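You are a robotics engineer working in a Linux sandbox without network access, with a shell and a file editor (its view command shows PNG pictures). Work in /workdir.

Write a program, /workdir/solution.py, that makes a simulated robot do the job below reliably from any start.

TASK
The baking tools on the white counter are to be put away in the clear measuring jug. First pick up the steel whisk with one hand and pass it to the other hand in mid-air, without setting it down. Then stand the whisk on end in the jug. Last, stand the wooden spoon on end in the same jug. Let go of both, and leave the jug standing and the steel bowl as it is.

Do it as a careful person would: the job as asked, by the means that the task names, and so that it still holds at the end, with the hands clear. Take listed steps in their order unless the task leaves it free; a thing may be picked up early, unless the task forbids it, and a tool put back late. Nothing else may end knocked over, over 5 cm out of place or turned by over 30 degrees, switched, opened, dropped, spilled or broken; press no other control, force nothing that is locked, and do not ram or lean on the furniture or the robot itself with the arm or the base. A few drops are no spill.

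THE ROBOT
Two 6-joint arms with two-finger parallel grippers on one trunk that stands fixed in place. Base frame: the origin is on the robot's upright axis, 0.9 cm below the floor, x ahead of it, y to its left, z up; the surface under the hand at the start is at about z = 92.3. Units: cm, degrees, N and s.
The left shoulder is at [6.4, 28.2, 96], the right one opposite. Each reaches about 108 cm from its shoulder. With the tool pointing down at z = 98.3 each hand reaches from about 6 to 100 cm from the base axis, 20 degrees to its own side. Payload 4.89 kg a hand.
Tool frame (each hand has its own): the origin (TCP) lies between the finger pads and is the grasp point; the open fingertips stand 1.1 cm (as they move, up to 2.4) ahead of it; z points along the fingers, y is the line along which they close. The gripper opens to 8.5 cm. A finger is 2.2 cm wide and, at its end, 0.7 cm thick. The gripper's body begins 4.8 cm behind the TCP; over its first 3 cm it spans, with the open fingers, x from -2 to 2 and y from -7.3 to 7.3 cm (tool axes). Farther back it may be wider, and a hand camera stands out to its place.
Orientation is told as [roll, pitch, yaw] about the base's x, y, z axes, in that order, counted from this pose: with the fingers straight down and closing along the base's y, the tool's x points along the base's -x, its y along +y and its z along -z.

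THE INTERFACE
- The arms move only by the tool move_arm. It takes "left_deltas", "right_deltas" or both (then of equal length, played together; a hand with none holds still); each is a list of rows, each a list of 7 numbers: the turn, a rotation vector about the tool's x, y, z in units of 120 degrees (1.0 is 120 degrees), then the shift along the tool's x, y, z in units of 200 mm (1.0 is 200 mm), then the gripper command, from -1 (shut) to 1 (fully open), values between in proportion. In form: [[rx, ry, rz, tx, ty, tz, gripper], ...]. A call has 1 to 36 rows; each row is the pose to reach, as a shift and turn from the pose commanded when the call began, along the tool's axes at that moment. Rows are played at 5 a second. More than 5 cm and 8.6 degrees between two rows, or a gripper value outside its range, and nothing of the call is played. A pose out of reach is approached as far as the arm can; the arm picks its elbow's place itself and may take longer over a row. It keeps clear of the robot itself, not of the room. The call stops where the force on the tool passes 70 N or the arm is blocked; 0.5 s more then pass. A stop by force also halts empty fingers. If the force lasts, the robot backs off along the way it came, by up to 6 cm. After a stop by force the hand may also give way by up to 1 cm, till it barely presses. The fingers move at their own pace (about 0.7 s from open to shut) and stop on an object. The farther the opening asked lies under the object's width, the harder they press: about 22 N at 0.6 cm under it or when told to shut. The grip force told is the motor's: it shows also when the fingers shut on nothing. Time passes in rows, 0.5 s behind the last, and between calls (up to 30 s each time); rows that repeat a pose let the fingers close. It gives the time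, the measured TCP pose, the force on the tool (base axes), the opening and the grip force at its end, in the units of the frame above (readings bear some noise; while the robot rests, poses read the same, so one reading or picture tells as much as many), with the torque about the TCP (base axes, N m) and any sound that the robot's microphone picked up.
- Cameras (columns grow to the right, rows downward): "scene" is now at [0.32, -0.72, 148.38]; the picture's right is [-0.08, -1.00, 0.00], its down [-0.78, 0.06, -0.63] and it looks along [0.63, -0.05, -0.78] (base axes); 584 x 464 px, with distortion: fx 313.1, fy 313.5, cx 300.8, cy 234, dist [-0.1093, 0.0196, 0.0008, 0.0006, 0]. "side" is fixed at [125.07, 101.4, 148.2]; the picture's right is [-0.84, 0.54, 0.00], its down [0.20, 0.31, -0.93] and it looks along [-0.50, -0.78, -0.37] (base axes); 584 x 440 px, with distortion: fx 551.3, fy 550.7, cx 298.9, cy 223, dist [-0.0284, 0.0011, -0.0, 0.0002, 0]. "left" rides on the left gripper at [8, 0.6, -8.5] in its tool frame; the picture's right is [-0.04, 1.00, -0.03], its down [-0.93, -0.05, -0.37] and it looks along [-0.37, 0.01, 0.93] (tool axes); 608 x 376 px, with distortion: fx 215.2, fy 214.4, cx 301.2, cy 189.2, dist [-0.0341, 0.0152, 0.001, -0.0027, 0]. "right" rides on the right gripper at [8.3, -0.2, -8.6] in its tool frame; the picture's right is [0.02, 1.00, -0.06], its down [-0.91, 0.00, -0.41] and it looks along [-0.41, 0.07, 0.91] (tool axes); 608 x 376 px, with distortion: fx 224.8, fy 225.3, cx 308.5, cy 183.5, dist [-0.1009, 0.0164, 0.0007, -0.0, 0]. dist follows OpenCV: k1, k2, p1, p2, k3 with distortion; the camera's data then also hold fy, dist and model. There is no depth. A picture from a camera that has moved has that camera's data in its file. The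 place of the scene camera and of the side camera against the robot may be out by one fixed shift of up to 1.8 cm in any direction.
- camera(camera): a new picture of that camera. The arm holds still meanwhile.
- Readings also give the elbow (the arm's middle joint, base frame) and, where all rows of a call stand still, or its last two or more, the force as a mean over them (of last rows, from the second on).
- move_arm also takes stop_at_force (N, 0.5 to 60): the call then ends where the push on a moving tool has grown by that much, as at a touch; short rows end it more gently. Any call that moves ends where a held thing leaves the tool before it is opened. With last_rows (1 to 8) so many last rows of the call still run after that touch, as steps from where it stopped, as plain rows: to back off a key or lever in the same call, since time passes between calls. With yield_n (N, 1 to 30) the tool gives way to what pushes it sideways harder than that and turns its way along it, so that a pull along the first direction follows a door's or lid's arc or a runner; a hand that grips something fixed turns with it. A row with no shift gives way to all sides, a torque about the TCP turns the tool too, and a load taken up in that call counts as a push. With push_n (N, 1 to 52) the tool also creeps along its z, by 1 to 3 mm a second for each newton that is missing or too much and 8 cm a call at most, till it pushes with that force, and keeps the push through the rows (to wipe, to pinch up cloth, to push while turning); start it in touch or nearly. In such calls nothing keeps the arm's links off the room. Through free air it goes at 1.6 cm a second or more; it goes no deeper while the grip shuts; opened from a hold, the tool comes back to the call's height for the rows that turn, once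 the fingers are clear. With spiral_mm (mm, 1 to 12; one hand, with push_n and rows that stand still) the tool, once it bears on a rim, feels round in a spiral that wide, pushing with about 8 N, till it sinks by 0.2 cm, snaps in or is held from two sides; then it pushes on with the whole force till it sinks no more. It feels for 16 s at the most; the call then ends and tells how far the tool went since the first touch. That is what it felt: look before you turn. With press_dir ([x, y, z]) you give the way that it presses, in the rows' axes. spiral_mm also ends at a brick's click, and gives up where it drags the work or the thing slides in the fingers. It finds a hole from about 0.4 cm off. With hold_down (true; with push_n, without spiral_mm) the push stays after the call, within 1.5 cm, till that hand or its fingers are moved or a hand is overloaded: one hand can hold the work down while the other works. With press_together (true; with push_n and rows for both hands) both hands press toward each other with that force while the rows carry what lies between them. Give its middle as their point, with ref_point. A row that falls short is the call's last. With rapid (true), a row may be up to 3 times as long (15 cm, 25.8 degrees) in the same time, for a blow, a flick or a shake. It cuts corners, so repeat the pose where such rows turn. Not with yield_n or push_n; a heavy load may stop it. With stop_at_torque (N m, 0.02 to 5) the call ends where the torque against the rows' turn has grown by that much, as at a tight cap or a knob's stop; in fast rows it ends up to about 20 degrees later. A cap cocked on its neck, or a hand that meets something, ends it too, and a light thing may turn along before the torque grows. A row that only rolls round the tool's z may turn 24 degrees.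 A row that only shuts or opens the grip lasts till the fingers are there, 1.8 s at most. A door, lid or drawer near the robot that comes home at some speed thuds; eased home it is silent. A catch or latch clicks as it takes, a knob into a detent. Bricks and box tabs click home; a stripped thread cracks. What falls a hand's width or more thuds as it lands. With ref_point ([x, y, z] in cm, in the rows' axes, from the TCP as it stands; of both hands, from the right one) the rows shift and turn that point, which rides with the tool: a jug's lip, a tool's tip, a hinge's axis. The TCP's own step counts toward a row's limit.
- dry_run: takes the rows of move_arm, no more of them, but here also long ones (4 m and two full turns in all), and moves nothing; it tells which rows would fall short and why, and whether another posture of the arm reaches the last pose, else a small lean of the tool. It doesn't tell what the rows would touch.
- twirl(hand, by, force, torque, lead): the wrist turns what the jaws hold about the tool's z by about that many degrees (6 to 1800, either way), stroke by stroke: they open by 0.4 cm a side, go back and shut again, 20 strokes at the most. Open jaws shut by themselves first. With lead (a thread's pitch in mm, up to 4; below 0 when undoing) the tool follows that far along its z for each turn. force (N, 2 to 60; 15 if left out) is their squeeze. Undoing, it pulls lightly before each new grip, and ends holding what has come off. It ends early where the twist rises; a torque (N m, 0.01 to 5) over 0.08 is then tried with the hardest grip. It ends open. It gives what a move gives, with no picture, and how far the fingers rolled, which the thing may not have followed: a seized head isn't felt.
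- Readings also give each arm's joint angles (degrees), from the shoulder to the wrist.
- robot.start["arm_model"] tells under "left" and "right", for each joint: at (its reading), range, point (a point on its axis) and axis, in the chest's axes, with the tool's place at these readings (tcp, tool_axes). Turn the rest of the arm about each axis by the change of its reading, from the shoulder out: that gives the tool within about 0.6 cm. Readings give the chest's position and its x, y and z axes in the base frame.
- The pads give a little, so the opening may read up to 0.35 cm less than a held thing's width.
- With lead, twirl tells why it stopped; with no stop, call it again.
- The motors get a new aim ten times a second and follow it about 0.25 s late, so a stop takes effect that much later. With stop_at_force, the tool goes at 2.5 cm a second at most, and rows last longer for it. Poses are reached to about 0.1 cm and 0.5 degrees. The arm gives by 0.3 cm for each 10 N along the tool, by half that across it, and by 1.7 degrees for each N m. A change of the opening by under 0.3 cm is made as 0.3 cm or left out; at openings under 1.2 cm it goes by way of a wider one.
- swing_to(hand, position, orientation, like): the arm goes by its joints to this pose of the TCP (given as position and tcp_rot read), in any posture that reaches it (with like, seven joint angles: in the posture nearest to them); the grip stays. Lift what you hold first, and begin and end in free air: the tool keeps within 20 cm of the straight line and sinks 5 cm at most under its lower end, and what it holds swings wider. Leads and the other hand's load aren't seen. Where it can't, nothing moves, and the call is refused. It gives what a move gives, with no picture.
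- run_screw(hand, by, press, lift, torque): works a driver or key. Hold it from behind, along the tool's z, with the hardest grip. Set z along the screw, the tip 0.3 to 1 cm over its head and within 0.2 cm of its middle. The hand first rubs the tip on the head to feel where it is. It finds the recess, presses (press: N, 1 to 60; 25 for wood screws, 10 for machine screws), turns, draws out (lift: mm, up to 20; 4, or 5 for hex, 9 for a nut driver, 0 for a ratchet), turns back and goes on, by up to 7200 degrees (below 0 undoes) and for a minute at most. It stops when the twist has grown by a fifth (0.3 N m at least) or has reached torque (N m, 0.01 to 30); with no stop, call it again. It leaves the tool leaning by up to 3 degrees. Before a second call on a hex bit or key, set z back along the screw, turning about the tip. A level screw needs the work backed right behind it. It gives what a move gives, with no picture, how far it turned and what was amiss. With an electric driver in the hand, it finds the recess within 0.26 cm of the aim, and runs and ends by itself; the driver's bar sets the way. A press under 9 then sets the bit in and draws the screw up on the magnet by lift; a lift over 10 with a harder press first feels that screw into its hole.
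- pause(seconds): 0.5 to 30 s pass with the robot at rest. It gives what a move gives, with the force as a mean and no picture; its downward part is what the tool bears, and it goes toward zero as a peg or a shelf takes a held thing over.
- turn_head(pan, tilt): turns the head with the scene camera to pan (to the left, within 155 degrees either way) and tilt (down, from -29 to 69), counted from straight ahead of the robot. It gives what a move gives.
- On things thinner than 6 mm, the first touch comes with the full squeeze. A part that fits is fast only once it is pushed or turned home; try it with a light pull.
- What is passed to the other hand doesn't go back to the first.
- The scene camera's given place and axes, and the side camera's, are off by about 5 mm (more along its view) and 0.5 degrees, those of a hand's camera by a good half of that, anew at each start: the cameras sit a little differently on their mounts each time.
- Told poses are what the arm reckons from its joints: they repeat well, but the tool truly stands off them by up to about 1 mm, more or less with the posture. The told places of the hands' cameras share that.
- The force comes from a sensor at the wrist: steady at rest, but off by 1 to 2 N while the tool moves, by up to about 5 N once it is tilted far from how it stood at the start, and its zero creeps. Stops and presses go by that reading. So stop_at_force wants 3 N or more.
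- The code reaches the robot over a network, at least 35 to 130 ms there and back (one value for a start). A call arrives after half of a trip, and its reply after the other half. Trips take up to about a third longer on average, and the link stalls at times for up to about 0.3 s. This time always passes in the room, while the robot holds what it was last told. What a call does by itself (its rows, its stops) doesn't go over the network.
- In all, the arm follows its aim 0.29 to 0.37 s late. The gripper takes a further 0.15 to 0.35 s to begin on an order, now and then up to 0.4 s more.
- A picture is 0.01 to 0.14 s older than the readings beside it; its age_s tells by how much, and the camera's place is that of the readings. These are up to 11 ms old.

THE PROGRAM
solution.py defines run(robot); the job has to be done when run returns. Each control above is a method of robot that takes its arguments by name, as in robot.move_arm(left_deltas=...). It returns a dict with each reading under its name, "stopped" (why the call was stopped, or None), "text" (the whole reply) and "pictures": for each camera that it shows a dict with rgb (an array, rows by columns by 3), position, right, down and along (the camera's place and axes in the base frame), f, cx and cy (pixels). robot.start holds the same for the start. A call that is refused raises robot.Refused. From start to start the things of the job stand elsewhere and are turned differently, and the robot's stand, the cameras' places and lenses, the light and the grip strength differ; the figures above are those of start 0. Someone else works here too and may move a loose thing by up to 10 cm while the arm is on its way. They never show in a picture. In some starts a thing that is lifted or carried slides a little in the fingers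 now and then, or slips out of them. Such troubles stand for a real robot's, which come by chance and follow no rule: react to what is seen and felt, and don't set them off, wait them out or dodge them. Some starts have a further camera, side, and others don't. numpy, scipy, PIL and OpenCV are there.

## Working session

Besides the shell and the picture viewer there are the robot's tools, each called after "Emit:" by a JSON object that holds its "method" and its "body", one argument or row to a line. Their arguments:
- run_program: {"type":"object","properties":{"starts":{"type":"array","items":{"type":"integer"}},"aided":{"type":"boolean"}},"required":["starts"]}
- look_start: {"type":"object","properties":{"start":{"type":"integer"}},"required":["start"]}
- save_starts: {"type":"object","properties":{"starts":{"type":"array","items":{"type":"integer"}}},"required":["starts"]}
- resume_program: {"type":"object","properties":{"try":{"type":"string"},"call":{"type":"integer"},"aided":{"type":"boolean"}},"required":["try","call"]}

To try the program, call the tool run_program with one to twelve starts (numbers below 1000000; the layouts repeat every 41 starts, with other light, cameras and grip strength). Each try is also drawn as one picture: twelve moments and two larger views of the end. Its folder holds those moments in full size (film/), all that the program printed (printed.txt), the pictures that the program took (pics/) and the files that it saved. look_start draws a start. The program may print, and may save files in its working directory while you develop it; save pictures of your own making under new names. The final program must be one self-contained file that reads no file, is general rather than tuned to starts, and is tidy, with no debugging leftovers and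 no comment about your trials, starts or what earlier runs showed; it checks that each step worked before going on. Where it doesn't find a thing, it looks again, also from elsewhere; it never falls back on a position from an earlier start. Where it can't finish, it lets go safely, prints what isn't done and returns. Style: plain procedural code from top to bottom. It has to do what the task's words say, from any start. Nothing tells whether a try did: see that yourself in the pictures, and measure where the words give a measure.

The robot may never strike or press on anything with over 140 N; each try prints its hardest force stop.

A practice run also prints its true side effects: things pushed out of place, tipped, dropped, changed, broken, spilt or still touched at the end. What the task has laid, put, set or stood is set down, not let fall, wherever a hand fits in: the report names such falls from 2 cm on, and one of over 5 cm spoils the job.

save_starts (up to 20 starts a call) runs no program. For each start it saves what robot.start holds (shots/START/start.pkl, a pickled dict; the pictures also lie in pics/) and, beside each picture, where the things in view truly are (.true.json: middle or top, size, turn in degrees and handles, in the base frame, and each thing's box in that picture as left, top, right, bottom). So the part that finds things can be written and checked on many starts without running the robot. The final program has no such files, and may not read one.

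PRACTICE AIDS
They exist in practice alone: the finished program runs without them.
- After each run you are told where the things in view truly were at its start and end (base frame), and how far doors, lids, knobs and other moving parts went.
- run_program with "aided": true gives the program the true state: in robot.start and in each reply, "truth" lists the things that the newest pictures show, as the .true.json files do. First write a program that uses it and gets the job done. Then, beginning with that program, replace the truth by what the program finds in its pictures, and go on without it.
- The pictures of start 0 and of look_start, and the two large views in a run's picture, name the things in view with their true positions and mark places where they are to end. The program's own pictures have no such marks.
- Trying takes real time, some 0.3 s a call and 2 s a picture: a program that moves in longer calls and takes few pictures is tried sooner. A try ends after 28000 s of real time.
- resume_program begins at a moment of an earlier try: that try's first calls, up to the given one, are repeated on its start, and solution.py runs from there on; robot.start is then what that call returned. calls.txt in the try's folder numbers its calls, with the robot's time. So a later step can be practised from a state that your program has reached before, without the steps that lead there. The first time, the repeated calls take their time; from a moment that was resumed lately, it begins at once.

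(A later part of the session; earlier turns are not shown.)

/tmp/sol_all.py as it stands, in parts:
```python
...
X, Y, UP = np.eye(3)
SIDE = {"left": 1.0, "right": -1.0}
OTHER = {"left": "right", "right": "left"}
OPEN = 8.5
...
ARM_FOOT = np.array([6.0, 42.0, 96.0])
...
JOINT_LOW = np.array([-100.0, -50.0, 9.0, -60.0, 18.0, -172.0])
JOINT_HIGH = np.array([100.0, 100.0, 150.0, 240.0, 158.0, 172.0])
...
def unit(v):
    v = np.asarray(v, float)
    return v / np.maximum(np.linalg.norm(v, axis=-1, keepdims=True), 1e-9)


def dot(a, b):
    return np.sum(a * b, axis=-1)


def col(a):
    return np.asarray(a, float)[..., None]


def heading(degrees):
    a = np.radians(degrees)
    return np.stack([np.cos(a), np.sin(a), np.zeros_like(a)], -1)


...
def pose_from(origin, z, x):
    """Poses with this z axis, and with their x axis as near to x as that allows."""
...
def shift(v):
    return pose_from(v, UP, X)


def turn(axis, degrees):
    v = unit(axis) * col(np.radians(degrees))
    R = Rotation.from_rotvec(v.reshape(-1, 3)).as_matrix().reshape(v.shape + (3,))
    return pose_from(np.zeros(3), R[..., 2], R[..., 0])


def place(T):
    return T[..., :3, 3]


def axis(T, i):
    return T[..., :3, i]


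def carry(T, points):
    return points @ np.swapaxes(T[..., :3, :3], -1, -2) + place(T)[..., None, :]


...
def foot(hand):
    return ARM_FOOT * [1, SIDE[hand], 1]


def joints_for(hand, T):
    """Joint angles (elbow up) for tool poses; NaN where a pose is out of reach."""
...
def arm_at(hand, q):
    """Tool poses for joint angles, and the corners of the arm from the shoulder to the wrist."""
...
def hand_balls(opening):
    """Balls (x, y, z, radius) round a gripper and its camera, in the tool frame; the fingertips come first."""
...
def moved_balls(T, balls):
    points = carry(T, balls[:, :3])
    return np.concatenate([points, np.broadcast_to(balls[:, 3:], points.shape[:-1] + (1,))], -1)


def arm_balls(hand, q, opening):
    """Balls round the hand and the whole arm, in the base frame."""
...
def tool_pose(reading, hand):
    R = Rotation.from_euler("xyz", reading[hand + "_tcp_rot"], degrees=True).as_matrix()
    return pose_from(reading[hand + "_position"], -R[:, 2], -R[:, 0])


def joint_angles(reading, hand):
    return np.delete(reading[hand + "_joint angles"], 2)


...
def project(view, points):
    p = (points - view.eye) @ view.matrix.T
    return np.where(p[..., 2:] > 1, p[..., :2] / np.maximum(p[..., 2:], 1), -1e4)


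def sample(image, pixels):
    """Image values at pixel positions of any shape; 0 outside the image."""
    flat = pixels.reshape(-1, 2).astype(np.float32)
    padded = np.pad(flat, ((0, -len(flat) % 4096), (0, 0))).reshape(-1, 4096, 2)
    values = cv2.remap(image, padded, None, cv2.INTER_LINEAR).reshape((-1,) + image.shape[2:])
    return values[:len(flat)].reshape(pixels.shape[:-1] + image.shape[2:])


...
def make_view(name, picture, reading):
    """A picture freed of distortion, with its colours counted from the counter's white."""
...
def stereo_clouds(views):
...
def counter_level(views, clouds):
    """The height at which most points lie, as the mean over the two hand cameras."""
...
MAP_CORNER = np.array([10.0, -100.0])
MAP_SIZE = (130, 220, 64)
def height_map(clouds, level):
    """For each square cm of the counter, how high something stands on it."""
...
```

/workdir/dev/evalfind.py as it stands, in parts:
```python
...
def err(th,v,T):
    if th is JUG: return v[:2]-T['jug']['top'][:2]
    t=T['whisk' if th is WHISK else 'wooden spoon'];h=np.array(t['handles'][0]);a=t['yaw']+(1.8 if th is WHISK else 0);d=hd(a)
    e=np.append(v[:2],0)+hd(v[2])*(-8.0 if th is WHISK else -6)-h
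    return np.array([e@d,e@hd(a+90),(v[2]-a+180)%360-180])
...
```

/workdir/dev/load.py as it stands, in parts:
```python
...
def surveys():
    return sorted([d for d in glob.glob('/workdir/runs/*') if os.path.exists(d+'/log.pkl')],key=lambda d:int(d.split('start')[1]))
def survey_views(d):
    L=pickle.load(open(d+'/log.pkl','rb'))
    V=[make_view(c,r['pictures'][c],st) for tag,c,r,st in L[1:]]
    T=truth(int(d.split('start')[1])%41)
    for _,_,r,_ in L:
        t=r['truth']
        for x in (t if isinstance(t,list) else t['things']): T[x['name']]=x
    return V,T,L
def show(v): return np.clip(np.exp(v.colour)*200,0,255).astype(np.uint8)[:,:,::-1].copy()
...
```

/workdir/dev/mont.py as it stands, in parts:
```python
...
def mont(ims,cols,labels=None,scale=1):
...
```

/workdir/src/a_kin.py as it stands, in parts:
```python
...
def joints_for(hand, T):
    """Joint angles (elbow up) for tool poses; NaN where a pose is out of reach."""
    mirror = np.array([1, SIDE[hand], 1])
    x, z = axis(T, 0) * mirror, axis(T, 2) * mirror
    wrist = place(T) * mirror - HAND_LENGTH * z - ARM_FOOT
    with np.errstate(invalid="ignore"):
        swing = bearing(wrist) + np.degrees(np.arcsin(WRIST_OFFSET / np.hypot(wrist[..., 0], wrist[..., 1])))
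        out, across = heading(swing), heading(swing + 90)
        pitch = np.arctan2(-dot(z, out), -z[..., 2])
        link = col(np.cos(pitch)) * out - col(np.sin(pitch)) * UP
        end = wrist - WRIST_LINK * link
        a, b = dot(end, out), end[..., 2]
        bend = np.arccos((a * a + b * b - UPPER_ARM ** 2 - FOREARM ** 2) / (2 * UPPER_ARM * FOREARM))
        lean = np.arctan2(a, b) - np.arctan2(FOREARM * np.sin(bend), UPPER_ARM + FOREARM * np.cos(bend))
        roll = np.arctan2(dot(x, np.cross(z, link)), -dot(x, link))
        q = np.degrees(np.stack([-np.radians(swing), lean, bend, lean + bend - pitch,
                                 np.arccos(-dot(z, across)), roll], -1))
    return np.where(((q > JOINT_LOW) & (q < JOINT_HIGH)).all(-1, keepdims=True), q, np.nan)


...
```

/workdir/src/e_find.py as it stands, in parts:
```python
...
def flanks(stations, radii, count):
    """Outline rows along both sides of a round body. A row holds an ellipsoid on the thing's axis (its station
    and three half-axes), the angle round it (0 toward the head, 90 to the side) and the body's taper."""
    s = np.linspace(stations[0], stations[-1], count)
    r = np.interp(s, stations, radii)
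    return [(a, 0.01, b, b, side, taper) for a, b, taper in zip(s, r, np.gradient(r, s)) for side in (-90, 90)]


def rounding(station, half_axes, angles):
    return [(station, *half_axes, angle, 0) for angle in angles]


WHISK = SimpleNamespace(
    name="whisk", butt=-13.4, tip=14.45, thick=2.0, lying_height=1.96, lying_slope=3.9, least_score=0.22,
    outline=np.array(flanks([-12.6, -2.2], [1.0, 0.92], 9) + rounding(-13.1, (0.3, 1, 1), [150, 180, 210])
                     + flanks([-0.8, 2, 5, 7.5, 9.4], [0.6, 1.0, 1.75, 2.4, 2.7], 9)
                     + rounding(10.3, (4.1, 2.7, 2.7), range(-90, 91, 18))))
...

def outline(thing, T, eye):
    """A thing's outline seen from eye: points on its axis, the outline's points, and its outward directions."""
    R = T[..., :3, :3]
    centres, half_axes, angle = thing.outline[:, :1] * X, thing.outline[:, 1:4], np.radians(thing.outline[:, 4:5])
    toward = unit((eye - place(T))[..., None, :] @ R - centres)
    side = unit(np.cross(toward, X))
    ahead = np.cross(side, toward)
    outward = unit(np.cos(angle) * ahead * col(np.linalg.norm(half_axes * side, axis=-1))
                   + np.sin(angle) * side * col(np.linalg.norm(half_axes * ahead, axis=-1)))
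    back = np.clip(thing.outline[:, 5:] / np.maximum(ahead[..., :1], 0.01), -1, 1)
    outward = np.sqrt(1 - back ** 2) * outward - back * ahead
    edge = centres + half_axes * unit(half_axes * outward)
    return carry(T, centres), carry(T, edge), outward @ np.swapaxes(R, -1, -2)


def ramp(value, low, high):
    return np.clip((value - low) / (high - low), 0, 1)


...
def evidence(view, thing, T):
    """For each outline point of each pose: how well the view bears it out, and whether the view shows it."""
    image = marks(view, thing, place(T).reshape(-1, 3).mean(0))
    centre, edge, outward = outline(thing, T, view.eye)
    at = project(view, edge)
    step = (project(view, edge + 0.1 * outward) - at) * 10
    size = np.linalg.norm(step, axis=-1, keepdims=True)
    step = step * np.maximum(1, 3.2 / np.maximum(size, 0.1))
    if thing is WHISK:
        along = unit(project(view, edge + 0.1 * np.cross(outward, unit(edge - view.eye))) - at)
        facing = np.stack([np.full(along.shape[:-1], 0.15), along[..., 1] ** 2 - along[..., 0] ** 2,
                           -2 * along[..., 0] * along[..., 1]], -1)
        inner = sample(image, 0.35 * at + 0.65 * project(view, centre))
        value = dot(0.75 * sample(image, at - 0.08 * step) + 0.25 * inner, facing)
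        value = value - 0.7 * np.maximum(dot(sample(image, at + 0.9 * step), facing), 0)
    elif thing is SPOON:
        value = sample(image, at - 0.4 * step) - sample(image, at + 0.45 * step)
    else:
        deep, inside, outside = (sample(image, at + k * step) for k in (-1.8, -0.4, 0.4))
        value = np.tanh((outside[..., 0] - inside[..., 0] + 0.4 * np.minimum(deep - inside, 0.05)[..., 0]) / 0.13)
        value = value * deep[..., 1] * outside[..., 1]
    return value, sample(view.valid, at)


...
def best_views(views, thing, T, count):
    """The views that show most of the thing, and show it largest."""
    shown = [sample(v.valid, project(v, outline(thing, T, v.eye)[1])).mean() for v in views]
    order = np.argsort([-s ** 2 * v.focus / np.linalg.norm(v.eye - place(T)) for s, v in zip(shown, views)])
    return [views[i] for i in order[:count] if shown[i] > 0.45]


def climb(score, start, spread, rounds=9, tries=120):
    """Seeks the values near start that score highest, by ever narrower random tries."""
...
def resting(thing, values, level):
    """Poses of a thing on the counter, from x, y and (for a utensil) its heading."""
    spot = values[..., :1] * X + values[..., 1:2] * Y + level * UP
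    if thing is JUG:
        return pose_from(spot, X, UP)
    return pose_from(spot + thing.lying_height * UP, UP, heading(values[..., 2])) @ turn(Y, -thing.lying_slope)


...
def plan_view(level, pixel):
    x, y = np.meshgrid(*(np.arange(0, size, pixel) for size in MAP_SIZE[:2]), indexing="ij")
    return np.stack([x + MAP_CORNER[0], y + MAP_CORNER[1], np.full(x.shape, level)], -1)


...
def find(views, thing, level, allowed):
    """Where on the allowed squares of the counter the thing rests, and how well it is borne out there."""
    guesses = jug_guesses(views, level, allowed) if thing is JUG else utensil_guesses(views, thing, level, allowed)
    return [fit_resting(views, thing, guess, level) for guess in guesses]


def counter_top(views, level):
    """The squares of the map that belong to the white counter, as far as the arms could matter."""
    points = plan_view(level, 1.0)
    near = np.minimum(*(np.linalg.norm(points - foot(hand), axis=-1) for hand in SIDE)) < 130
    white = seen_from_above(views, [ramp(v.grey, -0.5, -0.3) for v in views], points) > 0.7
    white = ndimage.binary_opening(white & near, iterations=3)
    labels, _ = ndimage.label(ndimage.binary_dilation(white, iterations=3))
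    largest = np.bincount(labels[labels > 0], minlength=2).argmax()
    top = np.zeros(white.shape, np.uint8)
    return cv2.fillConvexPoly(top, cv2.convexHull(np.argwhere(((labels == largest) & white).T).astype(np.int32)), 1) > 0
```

View /tmp/a.png

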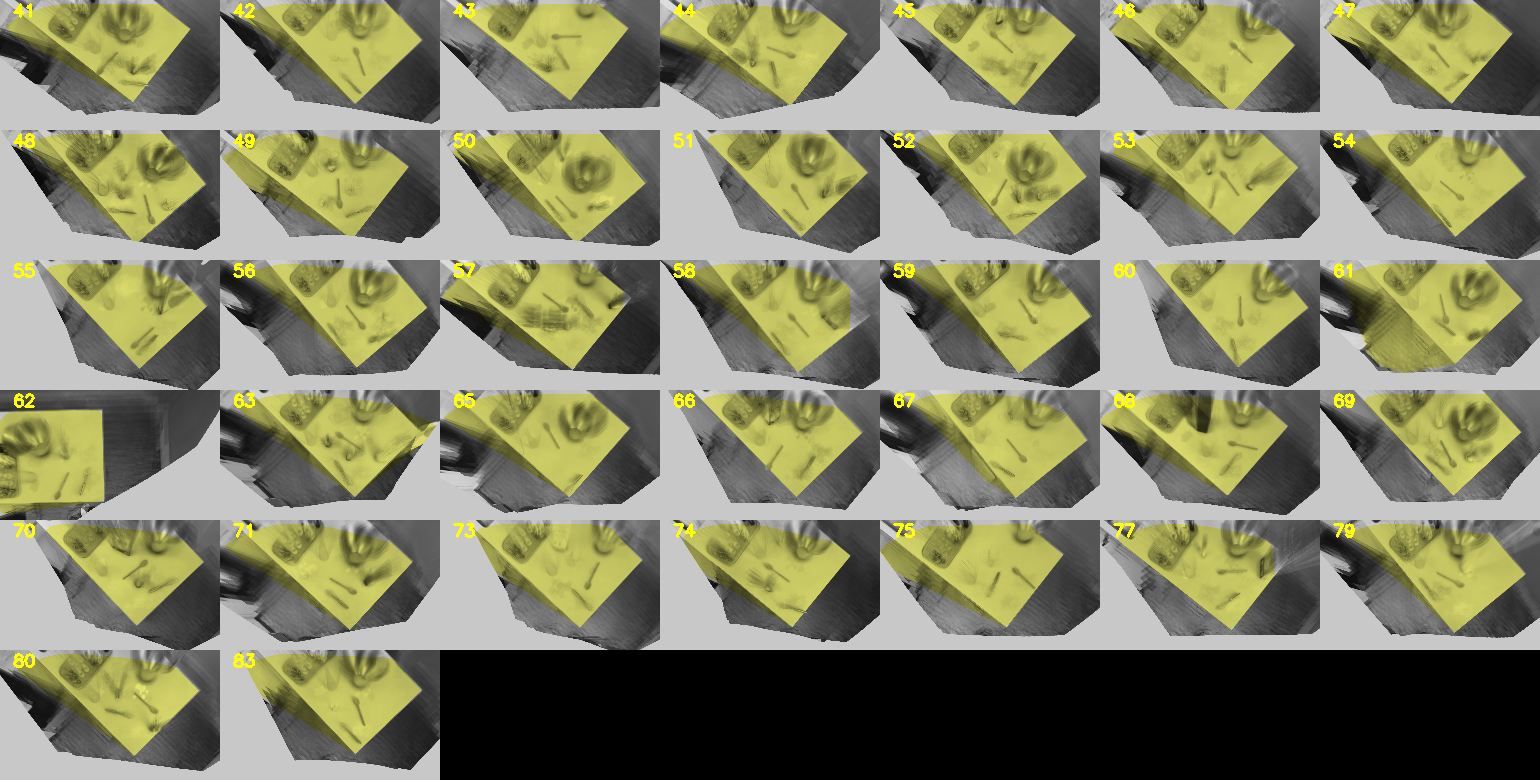

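```bash
cd /workdir && sed -i 's/\[ramp(v.grey, -0.5, -0.3) for v in views\], points) > 0.7$/[ramp(v.grey, -0.4, -0.2) for v in views], points) > 0.78/' src/e_find.py && cat > dev/cache.py <<'E'
import sys;sys.path.insert(0,'/workdir/dev')
from evalfind import *
def true_pose(th,T,z):
    t=T['whisk' if th is WHISK else 'wooden spoon'];h=np.array(t['handles'][0]);a=t['yaw']+(1.8 if th is WHISK else 0)
    c=h+hd(a)*(8.0 if th is WHISK else 6);return resting(th,np.array([c[0],c[1],a]),z)
def strip(v,U,im,px=10):
    s,l=np.meshgrid(np.arange(-19,19,1/px),np.arange(-5,5,1/px))
    side=unit(np.cross(v.eye-place(U),axis(U,0)))
    return sample(im,project(v,place(U)+col(s)*axis(U,0)+col(l)*side))
def three(d):
    s=int(d.split('start')[1]);V,T,L=survey_views(d);V=[v for v in V if v.name!='scene'];z=T['whisk']['foot_top_z'][0]
    U=true_pose(WHISK,T,z);o=[]
    F=find(V,WHISK,z,counter_top(V,z))
    print(s,' | '.join('%.2f %s'%(sc,np.round(err(WHISK,v,T)).astype(int)) for v,sc in F))
    for h in SIDE:
        for v in best_views([v for v in V if v.name==h],WHISK,U,3)[::2]: o.append((strip(v,U,show(v)),'%d%s'%(s,h[0])))
    return o
if __name__=='__main__':
    D=[d for d in surveys() if d.split('start')[1] in sys.argv[1:]]
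    with Pool(2) as p: R=sum(p.map(three,D),[])
    cv2.imwrite('/tmp/a.png',mont([r[0] for r in R],4,[r[1] for r in R]))
E
OMP_NUM_THREADS=1 python3 dev/cache.py 43 44 57 61 62 63 68 71 79
```

```text
(no output)
```

View /tmp/a.png

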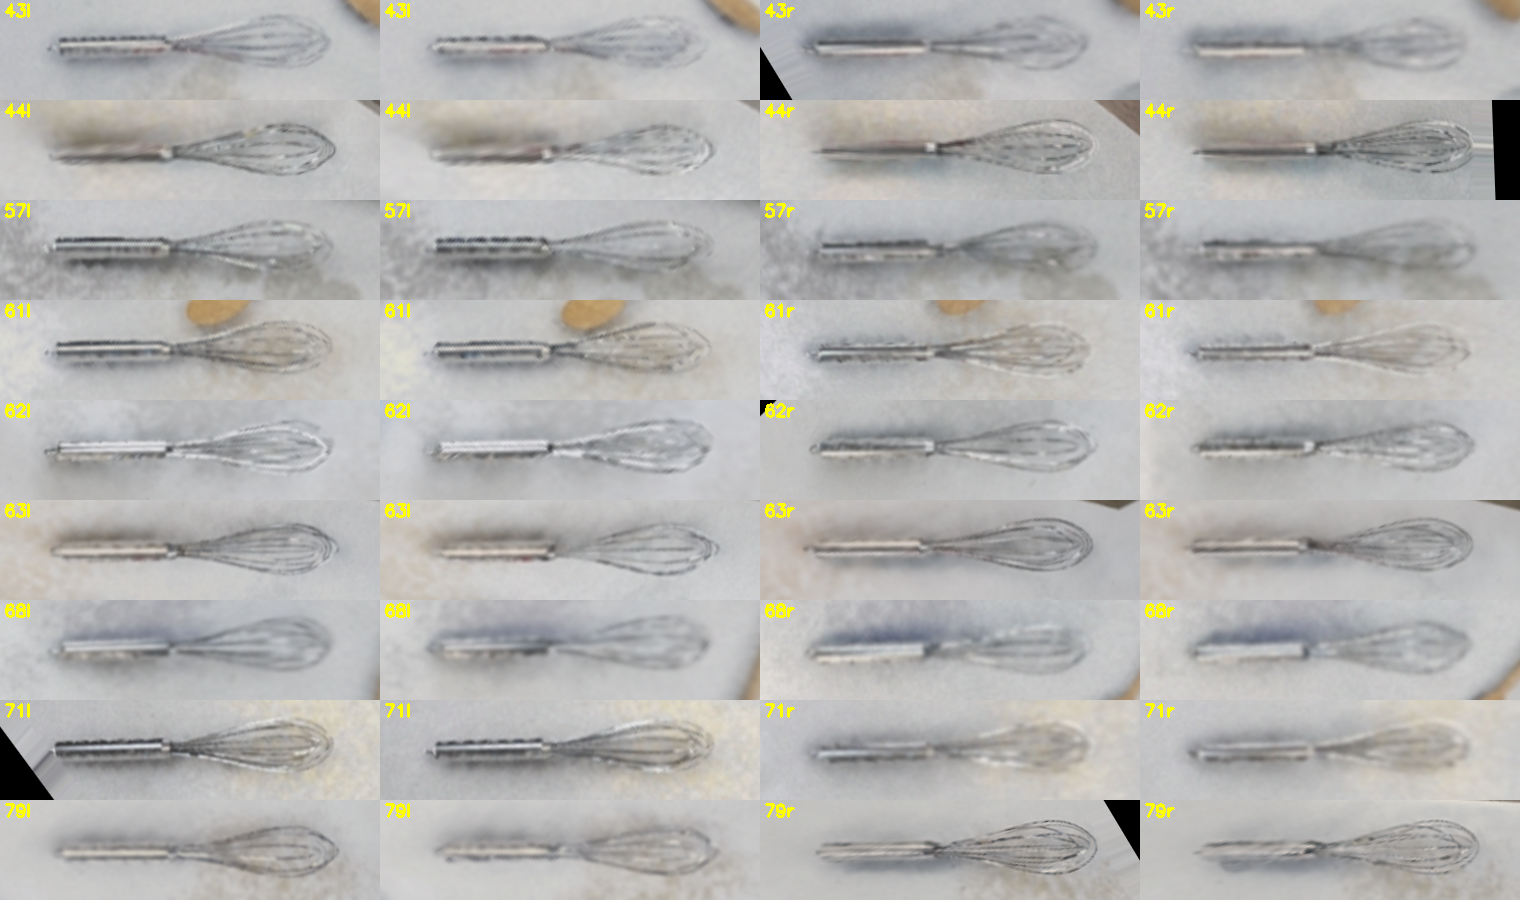

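```bash
cd /workdir && cat > dev/tryw.py <<'E'
import sys;sys.path.insert(0,'/workdir/dev')
from evalfind import *
def three(d):
    s=int(d.split('start')[1]);V,T,L=survey_views(d);V=[v for v in V if v.name!='scene'];z=T['whisk']['foot_top_z'][0]
    F=find(V,WHISK,z,counter_top(V,z))
    return s,[(sc,err(WHISK,v,T)) for v,sc in F]
if __name__=='__main__':
    D=[d for d in surveys() if len(sys.argv)<2 or d.split('start')[1] in sys.argv[1:]]
    with Pool(2) as p: R=p.map(three,D)
    A=[]
    for s,F in R:
        ok=[np.abs(e/[1,1,4]).max()<2.5 for _,e in F]
        g=max([f for f,o in zip(F,ok) if o],key=lambda f:f[0],default=(0,np.zeros(3)));b=max([f for f,o in zip(F,ok) if not o],key=lambda f:f[0],default=(0,np.zeros(3)))
        A.append([g[0],b[0],*g[1]])
        if g[0]-b[0]<0.1: print(s,'%.2f'%g[0],g[1].round(1),'false %.2f'%b[0],b[1].round(0))
    A=np.array(A);print('mean',A.mean(0),'sd',A.std(0),'min',A.min(0),'max',A.max(0))
E
OMP_NUM_THREADS=1 python3 dev/tryw.py
python3 - <<'E'
s=open('/workdir/src/e_find.py').read()
s=s.replace('''        value = value - 0.7 * np.maximum(dot(sample(image, at + 0.9 * step), facing), 0)
''','''        beyond = sample(image, at + np.where(thing.outline[:, 4:5] > 90, 1.8, 1.0) * step)
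        at_end = np.cos(np.radians(thing.outline[:, 4])) ** 2
        value = value - 0.7 * np.maximum(dot(beyond, facing), 0) - 0.9 * at_end * beyond[..., 0]
''').replace("rounding(-13.1, (0.3, 1, 1), [150, 180, 210])","rounding(-13.1, (0.3, 1, 1), range(135, 226, 15))")
open('/workdir/src/e_find.py','w').write(s)
E
OMP_NUM_THREADS=1 python3 dev/tryw.py
```

```text
42 0.56 [-0.8 -0.2  0.4] false 0.49 [ 38. -81. 178.]
43 0.44 [-0.6 -0.7 -0.2] false 0.48 [  1. -69.  17.]
44 0.48 [ 0.1  0.3 -2.1] false 0.48 [-35.  62.  41.]
45 0.51 [-0.8  0.3 -1.5] false 0.45 [ -50.   10. -104.]
47 0.58 [-0.7  0.1 -1.1] false 0.50 [-63. -12. -77.]
49 0.51 [-1.1 -0.6  0.2] false 0.43 [ 67.  27. 117.]
50 0.54 [-0.   0.  -1.3] false 0.46 [-11.  85. 179.]
51 0.52 [ 0.3  0.4 -2. ] false 0.44 [ 19.  84. 175.]
53 0.40 [-0.4 -0.1 -1.1] false 0.34 [-11.  -2.  64.]
56 0.51 [-0.1  0.5 -1.2] false 0.44 [11. 85.  3.]
57 0.45 [-0.1 -1.1  1.4] false 0.40 [  0. -38.   8.]
58 0.42 [-0.4 -0.3 -0.6] false 0.33 [-43.  19.  96.]
61 0.53 [-0.3  0.  -0.4] false 0.44 [ -2. -74.  -2.]
62 0.50 [-0.  -0.3 -0.3] false 0.46 [ 53.  85. 108.]
63 0.53 [-0.2 -0.1 -1. ] false 0.49 [   2.   82. -172.]
68 0.43 [-0.9  0.1 -1.5] false 0.38 [ 13.  63. 177.]
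69 0.50 [-0.4  0.3 -1.5] false 0.43 [ 47.  75. 166.]
70 0.53 [-0.8 -0.1 -1.1] false 0.44 [ 52.  12. 104.]
71 0.47 [-0.2 -0.2 -0.3] false 0.44 [-21. -75. -10.]
73 0.50 [-0.3  0.5 -2.1] false 0.41 [  13.   69. -169.]
75 0.52 [-0.8 -0.2 -0.7] false 0.44 [-51.  28.  80.]
79 0.51 [ 0.2  0.1 -1. ] false 0.48 [  47.   84. -168.]
83 0.55 [-0.8 -0.2 -0.3] false 0.50 [ 39. -81. 177.]
mean [ 0.52  0.42 -0.35 -0.01 -1.02] sd [0.05 0.06 0.33 0.34 0.76] min [ 0.4   0.28 -1.08 -1.1  -2.09] max [0.64 0.5  0.35 0.48 1.45]
43 0.43 [-1.4 -0.9  0.6] false 0.36 [  1. -69.  16.]
58 0.41 [-0.5 -0.3 -0.1] false 0.31 [  24.   51. -168.]
63 0.47 [-0.4 -0.2 -0.4] false 0.40 [   2.   82. -173.]
71 0.46 [-0.5 -0.1 -0.6] false 0.37 [-26. -74. -10.]
79 0.48 [ 0.2  0.1 -0.8] false 0.41 [  50.   84. -178.]
mean [ 0.49  0.31 -0.4  -0.02 -0.95] sd [0.06 0.05 0.32 0.32 0.7 ] min [ 0.38  0.22 -1.37 -0.98 -2.07] max [0.64 0.41 0.17 0.53 1.09]
```

```bash
cd /workdir && python3 - <<'E'
import pickle
r=pickle.load(open('shots/0/start.pkl','rb'))
m=r['arm_model']['left']
print({k:(v if k!='joints' else None) for k,v in m.items()} if isinstance(m,dict) else m)
for j in m['joints']: print(j)
print([k for k in r])
for s in (21,23,2,16):
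    r=pickle.load(open(f'shots/{s}/start.pkl','rb'));print(s,r['left_position'],r['right_position'],r['head pan, tilt'],r['left_joint angles'],r['right_joint angles'])
import numpy as np
Z=[[pickle.load(open(f'shots/{s}/start.pkl','rb'))[h+'_position'][2] for h in('left','right')] for s in range(41)];print(np.min(Z,0),np.max(Z,0))
E
ls runs/008_start80 runs/008_start80/film | head -30; du -sh runs
```

```text
{'at': [-1.48, -0.48, 0.0, 88.18, 87.76, 89.99, -1.47], 'range': [[-170.0, 170.0], [-95.0, 112.0], [0.0, 0.0], [2.0, 164.0], [-66.0, 273.0], [-170.0, 170.0], [-175.0, 175.0]], 'point': [[6.0, 42.0, 0.0], [6.36, 28.2, 0.0], [6.36, 28.2, 0.0], [5.66, 41.29, 42.5], [44.82, 42.3, 44.08], [45.14, 29.61, 44.08], [55.15, 29.86, 34.09]], 'axis': [[0.0, 0.0, -1.0], [-0.0258, 0.9997, 0.0], [0.0, 0.0, 0.0], [-0.0258, 0.9997, 0.0], [0.0258, -0.9997, 0.0], [0.9997, 0.0258, 0.0012], [-0.0012, 0.0002, 1.0]], 'slides': [False, False, False, False, False, False, False], 'tcp': [55.17, 29.86, 19.88], 'tool_axes': [[-1.0, -0.0002, -0.0012], [-0.0002, 1.0, -0.0002], [0.0012, -0.0002, -1.0]]}
runs/008_start80:
calls.txt
film
film.png
log.pkl
pics
printed.txt
solution.py

runs/008_start80/film:
00_0s.png
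01_0s.png
02_5s.png
03_5s.png
04_5s.png
05_5s.png
06_9s.png
07_9s.png
08_9s.png
09_9s.png
10_13s.png
11_13s.png
897M	runsTraceback (most recent call last):
  File "<stdin>", line 5, in <module>
KeyError: 'joints'
```

```bash
cd /workdir && python3 - <<'E'
import pickle
for s in (21,23,2,16):
    r=pickle.load(open(f'shots/{s}/start.pkl','rb'));print(s,r['left_position'],r['right_position'],r['head pan, tilt'],r['left_joint angles'],r['right_joint angles'])
import numpy as np
Z=[[pickle.load(open(f'shots/{s}/start.pkl','rb'))[h+'_position'][2] for h in('left','right')] for s in range(41)];print(np.min(Z,0),np.max(Z,0))
print([k for k in r])
E
df -h /workdir | tail -1; ls src
```

```text
21 [45.73, 54.64, 123.79] [46.98, 6.46, 114.87] [40.8, 39.1] [-36.4, -11.3, 0.0, 86.0, 74.7, 90.0, -36.4] [37.6, 17.7, 0.0, 68.6, 86.2, 90.0, 37.6]
23 [45.94, 58.97, 118.62] [47.03, 5.99, 114.22] [21.7, 40.8] [-41.0, -10.3, 0.0, 93.0, 82.6, 90.0, -41.0] [37.2, 17.2, 0.0, 70.2, 87.4, 90.0, 37.3]
2 [43.18, 19.65, 124.72] [51.99, -20.95, 119.61] [-0.6, 31.8] [13.0, -8.6, 0.0, 82.5, 73.8, 90.0, 13.0] [9.2, -0.1, 0.0, 82.2, 82.1, 89.9, 9.1]
16 [52.76, 18.86, 116.01] [57.66, -27.56, 113.83] [2.3, 33.2] [11.4, 1.7, 0.0, 85.8, 87.5, 90.0, 11.4] [1.2, 3.7, 0.0, 86.8, 90.6, 90.0, 1.3]
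[115.68 113.83] [127.74 127.99]
['stopped', 'text', 'time_s', 'left_position', 'left_tcp_rot', 'left_ft_force', 'left_moment', 'left_grip_width', 'left_grasp_force', 'left_joint angles', 'left_elbow', 'right_position', 'right_tcp_rot', 'right_ft_force', 'right_moment', 'right_grip_width', 'right_grasp_force', 'right_joint angles', 'right_elbow', 'chest position', 'chest axes', 'head pan, tilt', 'pictures', 'arm_model']
/dev/vda        252G  2.5G   79G   3% /
a_kin.py
b_body.py
c_view.py
d_map.py
e_find.py
```

```bash
cd /workdir && python3 - <<'E'
s=open('src/e_find.py').read()
a=s.index('WHISK = SimpleNamespace(');b=s.index('def outline(')
s=s[:a]+'''def beads(stations, radii, count):
    """Balls (x, y, z, radius) along a round body."""
    return [(s, 0, 0, np.interp(s, stations, radii)) for s in np.linspace(stations[0], stations[-1], count)]


WHISK = SimpleNamespace(
    name="whisk", thick=2.0, lying_height=1.96, lying_slope=3.9, least_score=0.25, shaft=(-11.2, -3.4),
    balls=np.array(beads([-13.3, 2, 5, 7.5, 9.4, 11.8], [1.0, 1.0, 1.75, 2.4, 2.7, 2.65], 14)),
    outline=np.array(flanks([-12.6, -2.2], [1.0, 0.92], 9) + rounding(-13.1, (0.3, 1, 1), range(135, 226, 15))
                     + flanks([-0.8, 2, 5, 7.5, 9.4], [0.6, 1.0, 1.75, 2.4, 2.7], 9)
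                     + rounding(10.3, (4.1, 2.7, 2.7), range(-90, 91, 18))))
SPOON = SimpleNamespace(
    name="spoon", thick=1.25, lying_height=0.7, lying_slope=0.8, least_score=0.3, shaft=(-12.6, 4.0),
    balls=np.array(beads([-14.3, 14.25], [0.68, 0.7], 17)
                   + [(s, side * y, 0, 0.75) for s, y in ((8.6, 1.3), (10.7, 1.65), (12.8, 1.3)) for side in (-1, 1)]),
    outline=np.array(flanks([-14.2, 5.5], [0.68, 0.55], 14) + rounding(-14.5, (0.45, 0.68, 0.68), [150, 180, 210])
                     + rounding(10.7, (4.25, 2.4, 0.7), range(-133, 134, 19))))
JUG = SimpleNamespace(
    name="jug", height=14.5, floor=0.4, floor_radius=4.6, rim_radius=5.8, least_score=0.4,
    balls=np.array([(7.0, 0, 0, 10.0)]),
    outline=np.array(flanks([0.7, 13.5], [5.1, 6.0], 10) + rounding(0.1, (0.01, 4.9, 4.9), range(114, 247, 12))))
THINGS = (WHISK, SPOON, JUG)


'''+s[b:]
open('src/e_find.py','w').write(s)
E
cat > src/f_room.py <<'E'


# ---------------------------------------------------------------- room to move

TRUNK = np.array([(0, 0, z, 10.0) for z in range(100, 160, 10)] + [(4, y, 92, 12.0) for y in range(-45, 46, 10)])
RULED_OUT = 100.0


def gaps_between(balls, others):
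    """For each ball, the gap to the nearest of the others."""
    a, b = balls[..., :3], others[..., :3]
    squares = col(dot(a, a)) + dot(b, b)[..., None, :] - 2 * a @ np.swapaxes(b, -1, -2)
    return (np.sqrt(np.maximum(squares, 0)) - others[..., None, :, 3]).min(-1) - balls[..., 3]


def on_map(job, field, points):
    cells = np.moveaxis(points - [*MAP_CORNER, job.level], -1, 0)[:field.ndim]
    return ndimage.map_coordinates(field, cells, order=1, mode="nearest")


def surroundings(job, hand, but=()):
    """Balls round the trunk, the other arm and the things of the job, save for those named."""
    other, balls = OTHER[hand], [TRUNK]
    if other not in but:
        balls.append(arm_balls(other, joint_angles(job.reading, other), job.reading[other + "_grip_width"]))
        if job.holder == other and job.utensil.name not in but:
            balls.append(moved_balls(tool_pose(job.reading, other) @ job.hold, job.utensil.balls))
    balls += [moved_balls(job.poses[t.name], t.balls) for t in THINGS if t.name in job.poses and t.name not in but]
    return np.concatenate(balls)


def gaps_around(job, balls, others, low=0):
    """Each ball's gap to everything else; the first few (low) may come near the counter."""
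    above = balls[..., 2] - job.level + 20 * (np.arange(balls.shape[-2]) < low)
    free = np.minimum(on_map(job, job.room, balls[..., :3]) - 0.7, above)
    return np.minimum(free - balls[..., 3], gaps_between(balls, others))


def crowding(gaps, scale=1.5):
    return np.exp(-gaps / scale).sum(-1) + RULED_OUT * (gaps.min(-1) < 0)


def joint_strain(job, hand, q, opening, others, load=None, low=0):
    """The cost of arm postures: for being near to anything, to the arm itself or to the end of its reach."""
    balls = arm_balls(hand, q, opening)
    count = len(hand_balls(opening))
    if load is not None:
        balls, count = np.concatenate([load, balls], -2), count + load.shape[-2]
    own = gaps_between(balls[..., :count, :], balls[..., count:-8, :])
    margin = np.minimum(q - JOINT_LOW, JOINT_HIGH - q)
    return crowding(gaps_around(job, balls, others, low)) + crowding(own, 0.8) + np.exp(-margin / 7).sum(-1)


def strain(job, hand, T, opening, others, load=None, low=0):
    """The cost of tool poses, with a little for the way there."""
    q = joints_for(hand, T)
    good = ~np.isnan(q[:, 0])
    cost = np.full(len(T), 1e6)
    if good.any():
        cost[good] = joint_strain(job, hand, q[good], opening, others, None if load is None else load[good], low)
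        cost[good] += np.linalg.norm(q[good] - joint_angles(job.reading, hand), axis=-1) / 400
    return cost


def search(job, cost, bounds, tries=2000):
    """The values within bounds that cost least, and that cost: random tries, then ever closer ones."""
    low, high = np.array(bounds, float).T
    values = job.random.uniform(low, high, (tries, len(low)))
    costs = cost(values)
    for spread in 0.15 * 0.72 ** np.arange(8):
        best = np.argsort(costs)[:12]
        fresh = np.repeat(values[best], 16, 0)
        fresh = np.clip(fresh + spread * (high - low) * job.random.normal(size=fresh.shape), low, high)
        values, costs = np.concatenate([values[best], fresh]), np.concatenate([costs[best], cost(fresh)])
    return values[costs.argmin()], costs.min()


# ---------------------------------------------------------------- moving

def require(condition, trouble):
    if not condition:
        raise RuntimeError(trouble)


def play(job, hand, poses, **options):
    """Takes a hand through poses, one a row. Tells whether it was stopped on the way."""
    for part in np.array_split(poses, (len(poses) + 23) // 24):
        rows = np.linalg.inv(tool_pose(job.reading, hand)) @ part
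        turns = Rotation.from_matrix(rows[:, :3, :3]).as_rotvec(degrees=True)
        rows = np.column_stack([turns / 120, place(rows) / 20, np.full(len(rows), 2 * job.opening[hand] / OPEN - 1)])
        job.reading = job.robot.move_arm(**{hand + "_deltas": rows.tolist()}, **options)
        require(job.holder is None or has_grip(job, job.holder), "it slipped out of the fingers")
        if job.reading["stopped"]:
            require(options, "the arm was stopped: %s" % job.reading["stopped"])
            return True
    return False


def has_grip(job, hand):
    return job.opening[hand] == 0 and job.reading[hand + "_grip_width"] > 0.45


def set_grip(job, hand, opening):
    job.opening[hand] = opening
    play(job, hand, np.array([tool_pose(job.reading, hand)] * 5))


def paced(path_at, step):
    """Poses along a path (given from 0 to 1), at most step apart, with a gentle start and end."""
    fine = np.linspace(0, 1, 60)
    moves = np.linalg.inv(path_at(fine[:-1])) @ path_at(fine[1:])
    turns = np.degrees(Rotation.from_matrix(moves[:, :3, :3]).magnitude())
    way = np.append(0, np.cumsum(np.maximum(np.linalg.norm(place(moves), axis=-1), turns / 1.75) + 1e-6))
    strides = np.array([0.4] + [1.0] * int(way[-1] / step + 0.3) + [0.4, 0.0])
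    return path_at(np.interp(way[-1] * np.cumsum(strides) / strides.sum(), way, fine))


def glide(job, hand, goal, step=2.0, **options):
    """Moves a hand straight to a pose. Tells whether a touch ended the move."""
    start = tool_pose(job.reading, hand)
    twist = Rotation.from_matrix(start[:3, :3].T @ goal[:3, :3]).as_rotvec(degrees=True)

    def path_at(t):
        return shift(col(t) * (place(goal) - place(start))) @ start @ turn(twist, t * np.linalg.norm(twist))

    return play(job, hand, paced(path_at, step), **options)


def travel(job, hand, goal):
    """Moves a hand to a pose, on a way that is bent clear of everything."""
    start, end = joint_angles(job.reading, hand), joints_for(hand, goal)
    require(not np.isnan(end).any(), "a pose is out of reach")
    others = surroundings(job, hand)
    opening = max(job.opening[hand], job.reading[hand + "_grip_width"])

    def joints_at(bends, t):
        t = col(t)
        early, late = bends[..., None, :6], bends[..., None, 6:]
        return start + t * (end - start) + 4 * t * (1 - t) * ((1 - t) * early + t * late)

    def strains(q):
        load = moved_balls(arm_at(hand, q)[0] @ job.hold, job.utensil.balls) if job.holder == hand else None
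        return joint_strain(job, hand, q, opening, others, load)

    def cost(bends):
        q = joints_at(bends, np.linspace(0, 1, samples + 2)[1:-1])
        return strains(q).mean(-1) + np.linalg.norm(bends, axis=-1) / 150

    samples = int(np.clip(np.abs((end - start) * [2, 2, 1.5, 1, 1, 0.6]).max() / 5, 3, 22))
    bends = np.zeros(12)
    if strains(joints_at(bends, np.linspace(0, 1, 40))).max() > strains(np.array([start, end])).max() + 0.15:
        lifts = np.array([[0, -a, -b * a, -a - b * a, 0, 0] * 2 for a in (0, 6, 12, 20, 30) for b in (-1, 0)], float)
        bends, score = climb(lambda values: -cost(values), lifts[cost(lifts).argmin()], [8, 8, 10, 15, 15, 15] * 2, 6, 30)
        require(-score < RULED_OUT * 1.5 / samples, "there is no free way for the arm")
    play(job, hand, paced(lambda t: arm_at(hand, joints_at(bends, t))[0], 3.2 if job.holder == hand else 4.0))
E
cat > src/g_look.py <<'E'


# ---------------------------------------------------------------- looking

def line_of_sight(reading, hand):
    """A hand camera's place in the tool frame, aimed at the middle of what the fingers leave free."""
    picture, to_tool = reading["pictures"][hand], np.linalg.inv(tool_pose(reading, hand))
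    along = to_tool[:3, :3] @ picture["along"]
    top = np.arctan2(-along[0], along[2]) - np.arctan2(picture["cy"], picture["f"])
    middle = (top + np.radians(34)) / 2
    return pose_from((to_tool @ [*picture["position"], 1])[:3], [-np.sin(middle), 0, np.cos(middle)], X)


def look(job, hand):
    return make_view(hand, job.robot.camera(camera=hand)["pictures"][hand], job.reading)


def look_from(job, hand, target, distance, directions, own=()):
    """Brings a free hand's camera to see a target, from near the best of some directions, and looks."""
    others = surroundings(job, hand)
    screens = surroundings(job, hand, but=own)

    def poses(values):
        away = heading(values[:, 0]) * col(np.cos(np.radians(values[:, 1]))) + col(np.sin(np.radians(values[:, 1]))) * UP
        eye = pose_from(target + values[:, 2:3] * away, -away, foot(hand) - target - 60 * UP) @ turn(UP, values[:, 3])
        return eye, eye @ np.linalg.inv(job.sight[hand])

    def cost(values):
        eye, T = poses(values)
        ray = target + col(np.linspace(0.25, 0.85, 8)) * (place(eye) - target)[:, None]
        hidden = ramp(gaps_around(job, np.pad(ray, ((0, 0), (0, 0), (0, 1))), screens, 8), 4, -1).max(-1)
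        askew = 1 + (axis(eye, 2) @ unit(directions).T).min(-1)
        return (strain(job, hand, T, OPEN, others) + 1.5 * hidden + 4 * askew + ((values[:, 2] - distance) / 18) ** 2
                + (values[:, 3] / 150) ** 2)

    values, least = search(job, cost, [(-200, 200), (10, 89), (distance - 5, distance + 45), (-90, 90)], 1200)
    if least < RULED_OUT:
        job.opening[hand] = OPEN
        travel(job, hand, poses(values[None])[1][0])
    return look(job, hand)


def lookout(job, hand, step):
    """A pose high over the counter; the steps from 0 to 7 look ever farther out."""
    eye, target = carry(turn(UP, job.ahead), np.array([[36 + 4.6 * step, SIDE[hand] * 19 + 3 * (-1) ** step, 42],
                                                       [45 + 7.5 * step, SIDE[hand] * 12 - 3, -4]]) + ARM_FOOT[2] * UP)
    eyes = eye + col(sorted(range(-50, 51), key=abs)) * unit((foot(hand) - eye) * [1, 1, 0])
    poses = pose_from(eyes, target - eyes, -heading(job.ahead)) @ np.linalg.inv(job.sight[hand])
    bend = joints_for(hand, poses)[:, 2]
    return poses[np.argmax((bend > 25) & (np.linalg.norm((eyes - foot(hand))[:, :2], axis=-1) > 27))]


def survey(job):
    """Looks the counter over with both hands; finds its height, what stands on it, and the things of the job."""
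    views = []
    for step in range(8):
        for hand in SIDE:
            travel(job, hand, lookout(job, hand, step))
            views.append(look(job, hand))
    clouds = stereo_clouds(views)
    job.level = counter_level(views, clouds)
    job.top = counter_top(views, job.level)
    job.inland = ndimage.distance_transform_edt(job.top) - ndimage.distance_transform_edt(~job.top)
    heights, squares = height_map(clouds, job.level), plan_view(job.level, 1.0)
    near = job.top & (np.minimum(*(np.linalg.norm(squares - foot(hand), axis=-1) for hand in SIDE)) < 114)
    for thing in THINGS:
        found = find(views[6::3] + views[-2:-1] if thing is JUG else views, thing, job.level, near)
        if found:
            values, score = found[np.argmax([score - 0.01 * rank for rank, (_, score) in enumerate(found)])]
            if score > thing.least_score:
                job.poses[thing.name] = resting(thing, values, job.level)
                tops = np.concatenate([squares + col(heights) * UP, col(0 * heights)], -1)
                heights[gaps_between(tops, moved_balls(job.poses[thing.name], thing.balls)) < 2] = 0
    job.room = ndimage.distance_transform_edt(np.arange(MAP_SIZE[2]) > col(np.where(heights > 0, heights, -1)))
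E
```

```text
(no output)
```

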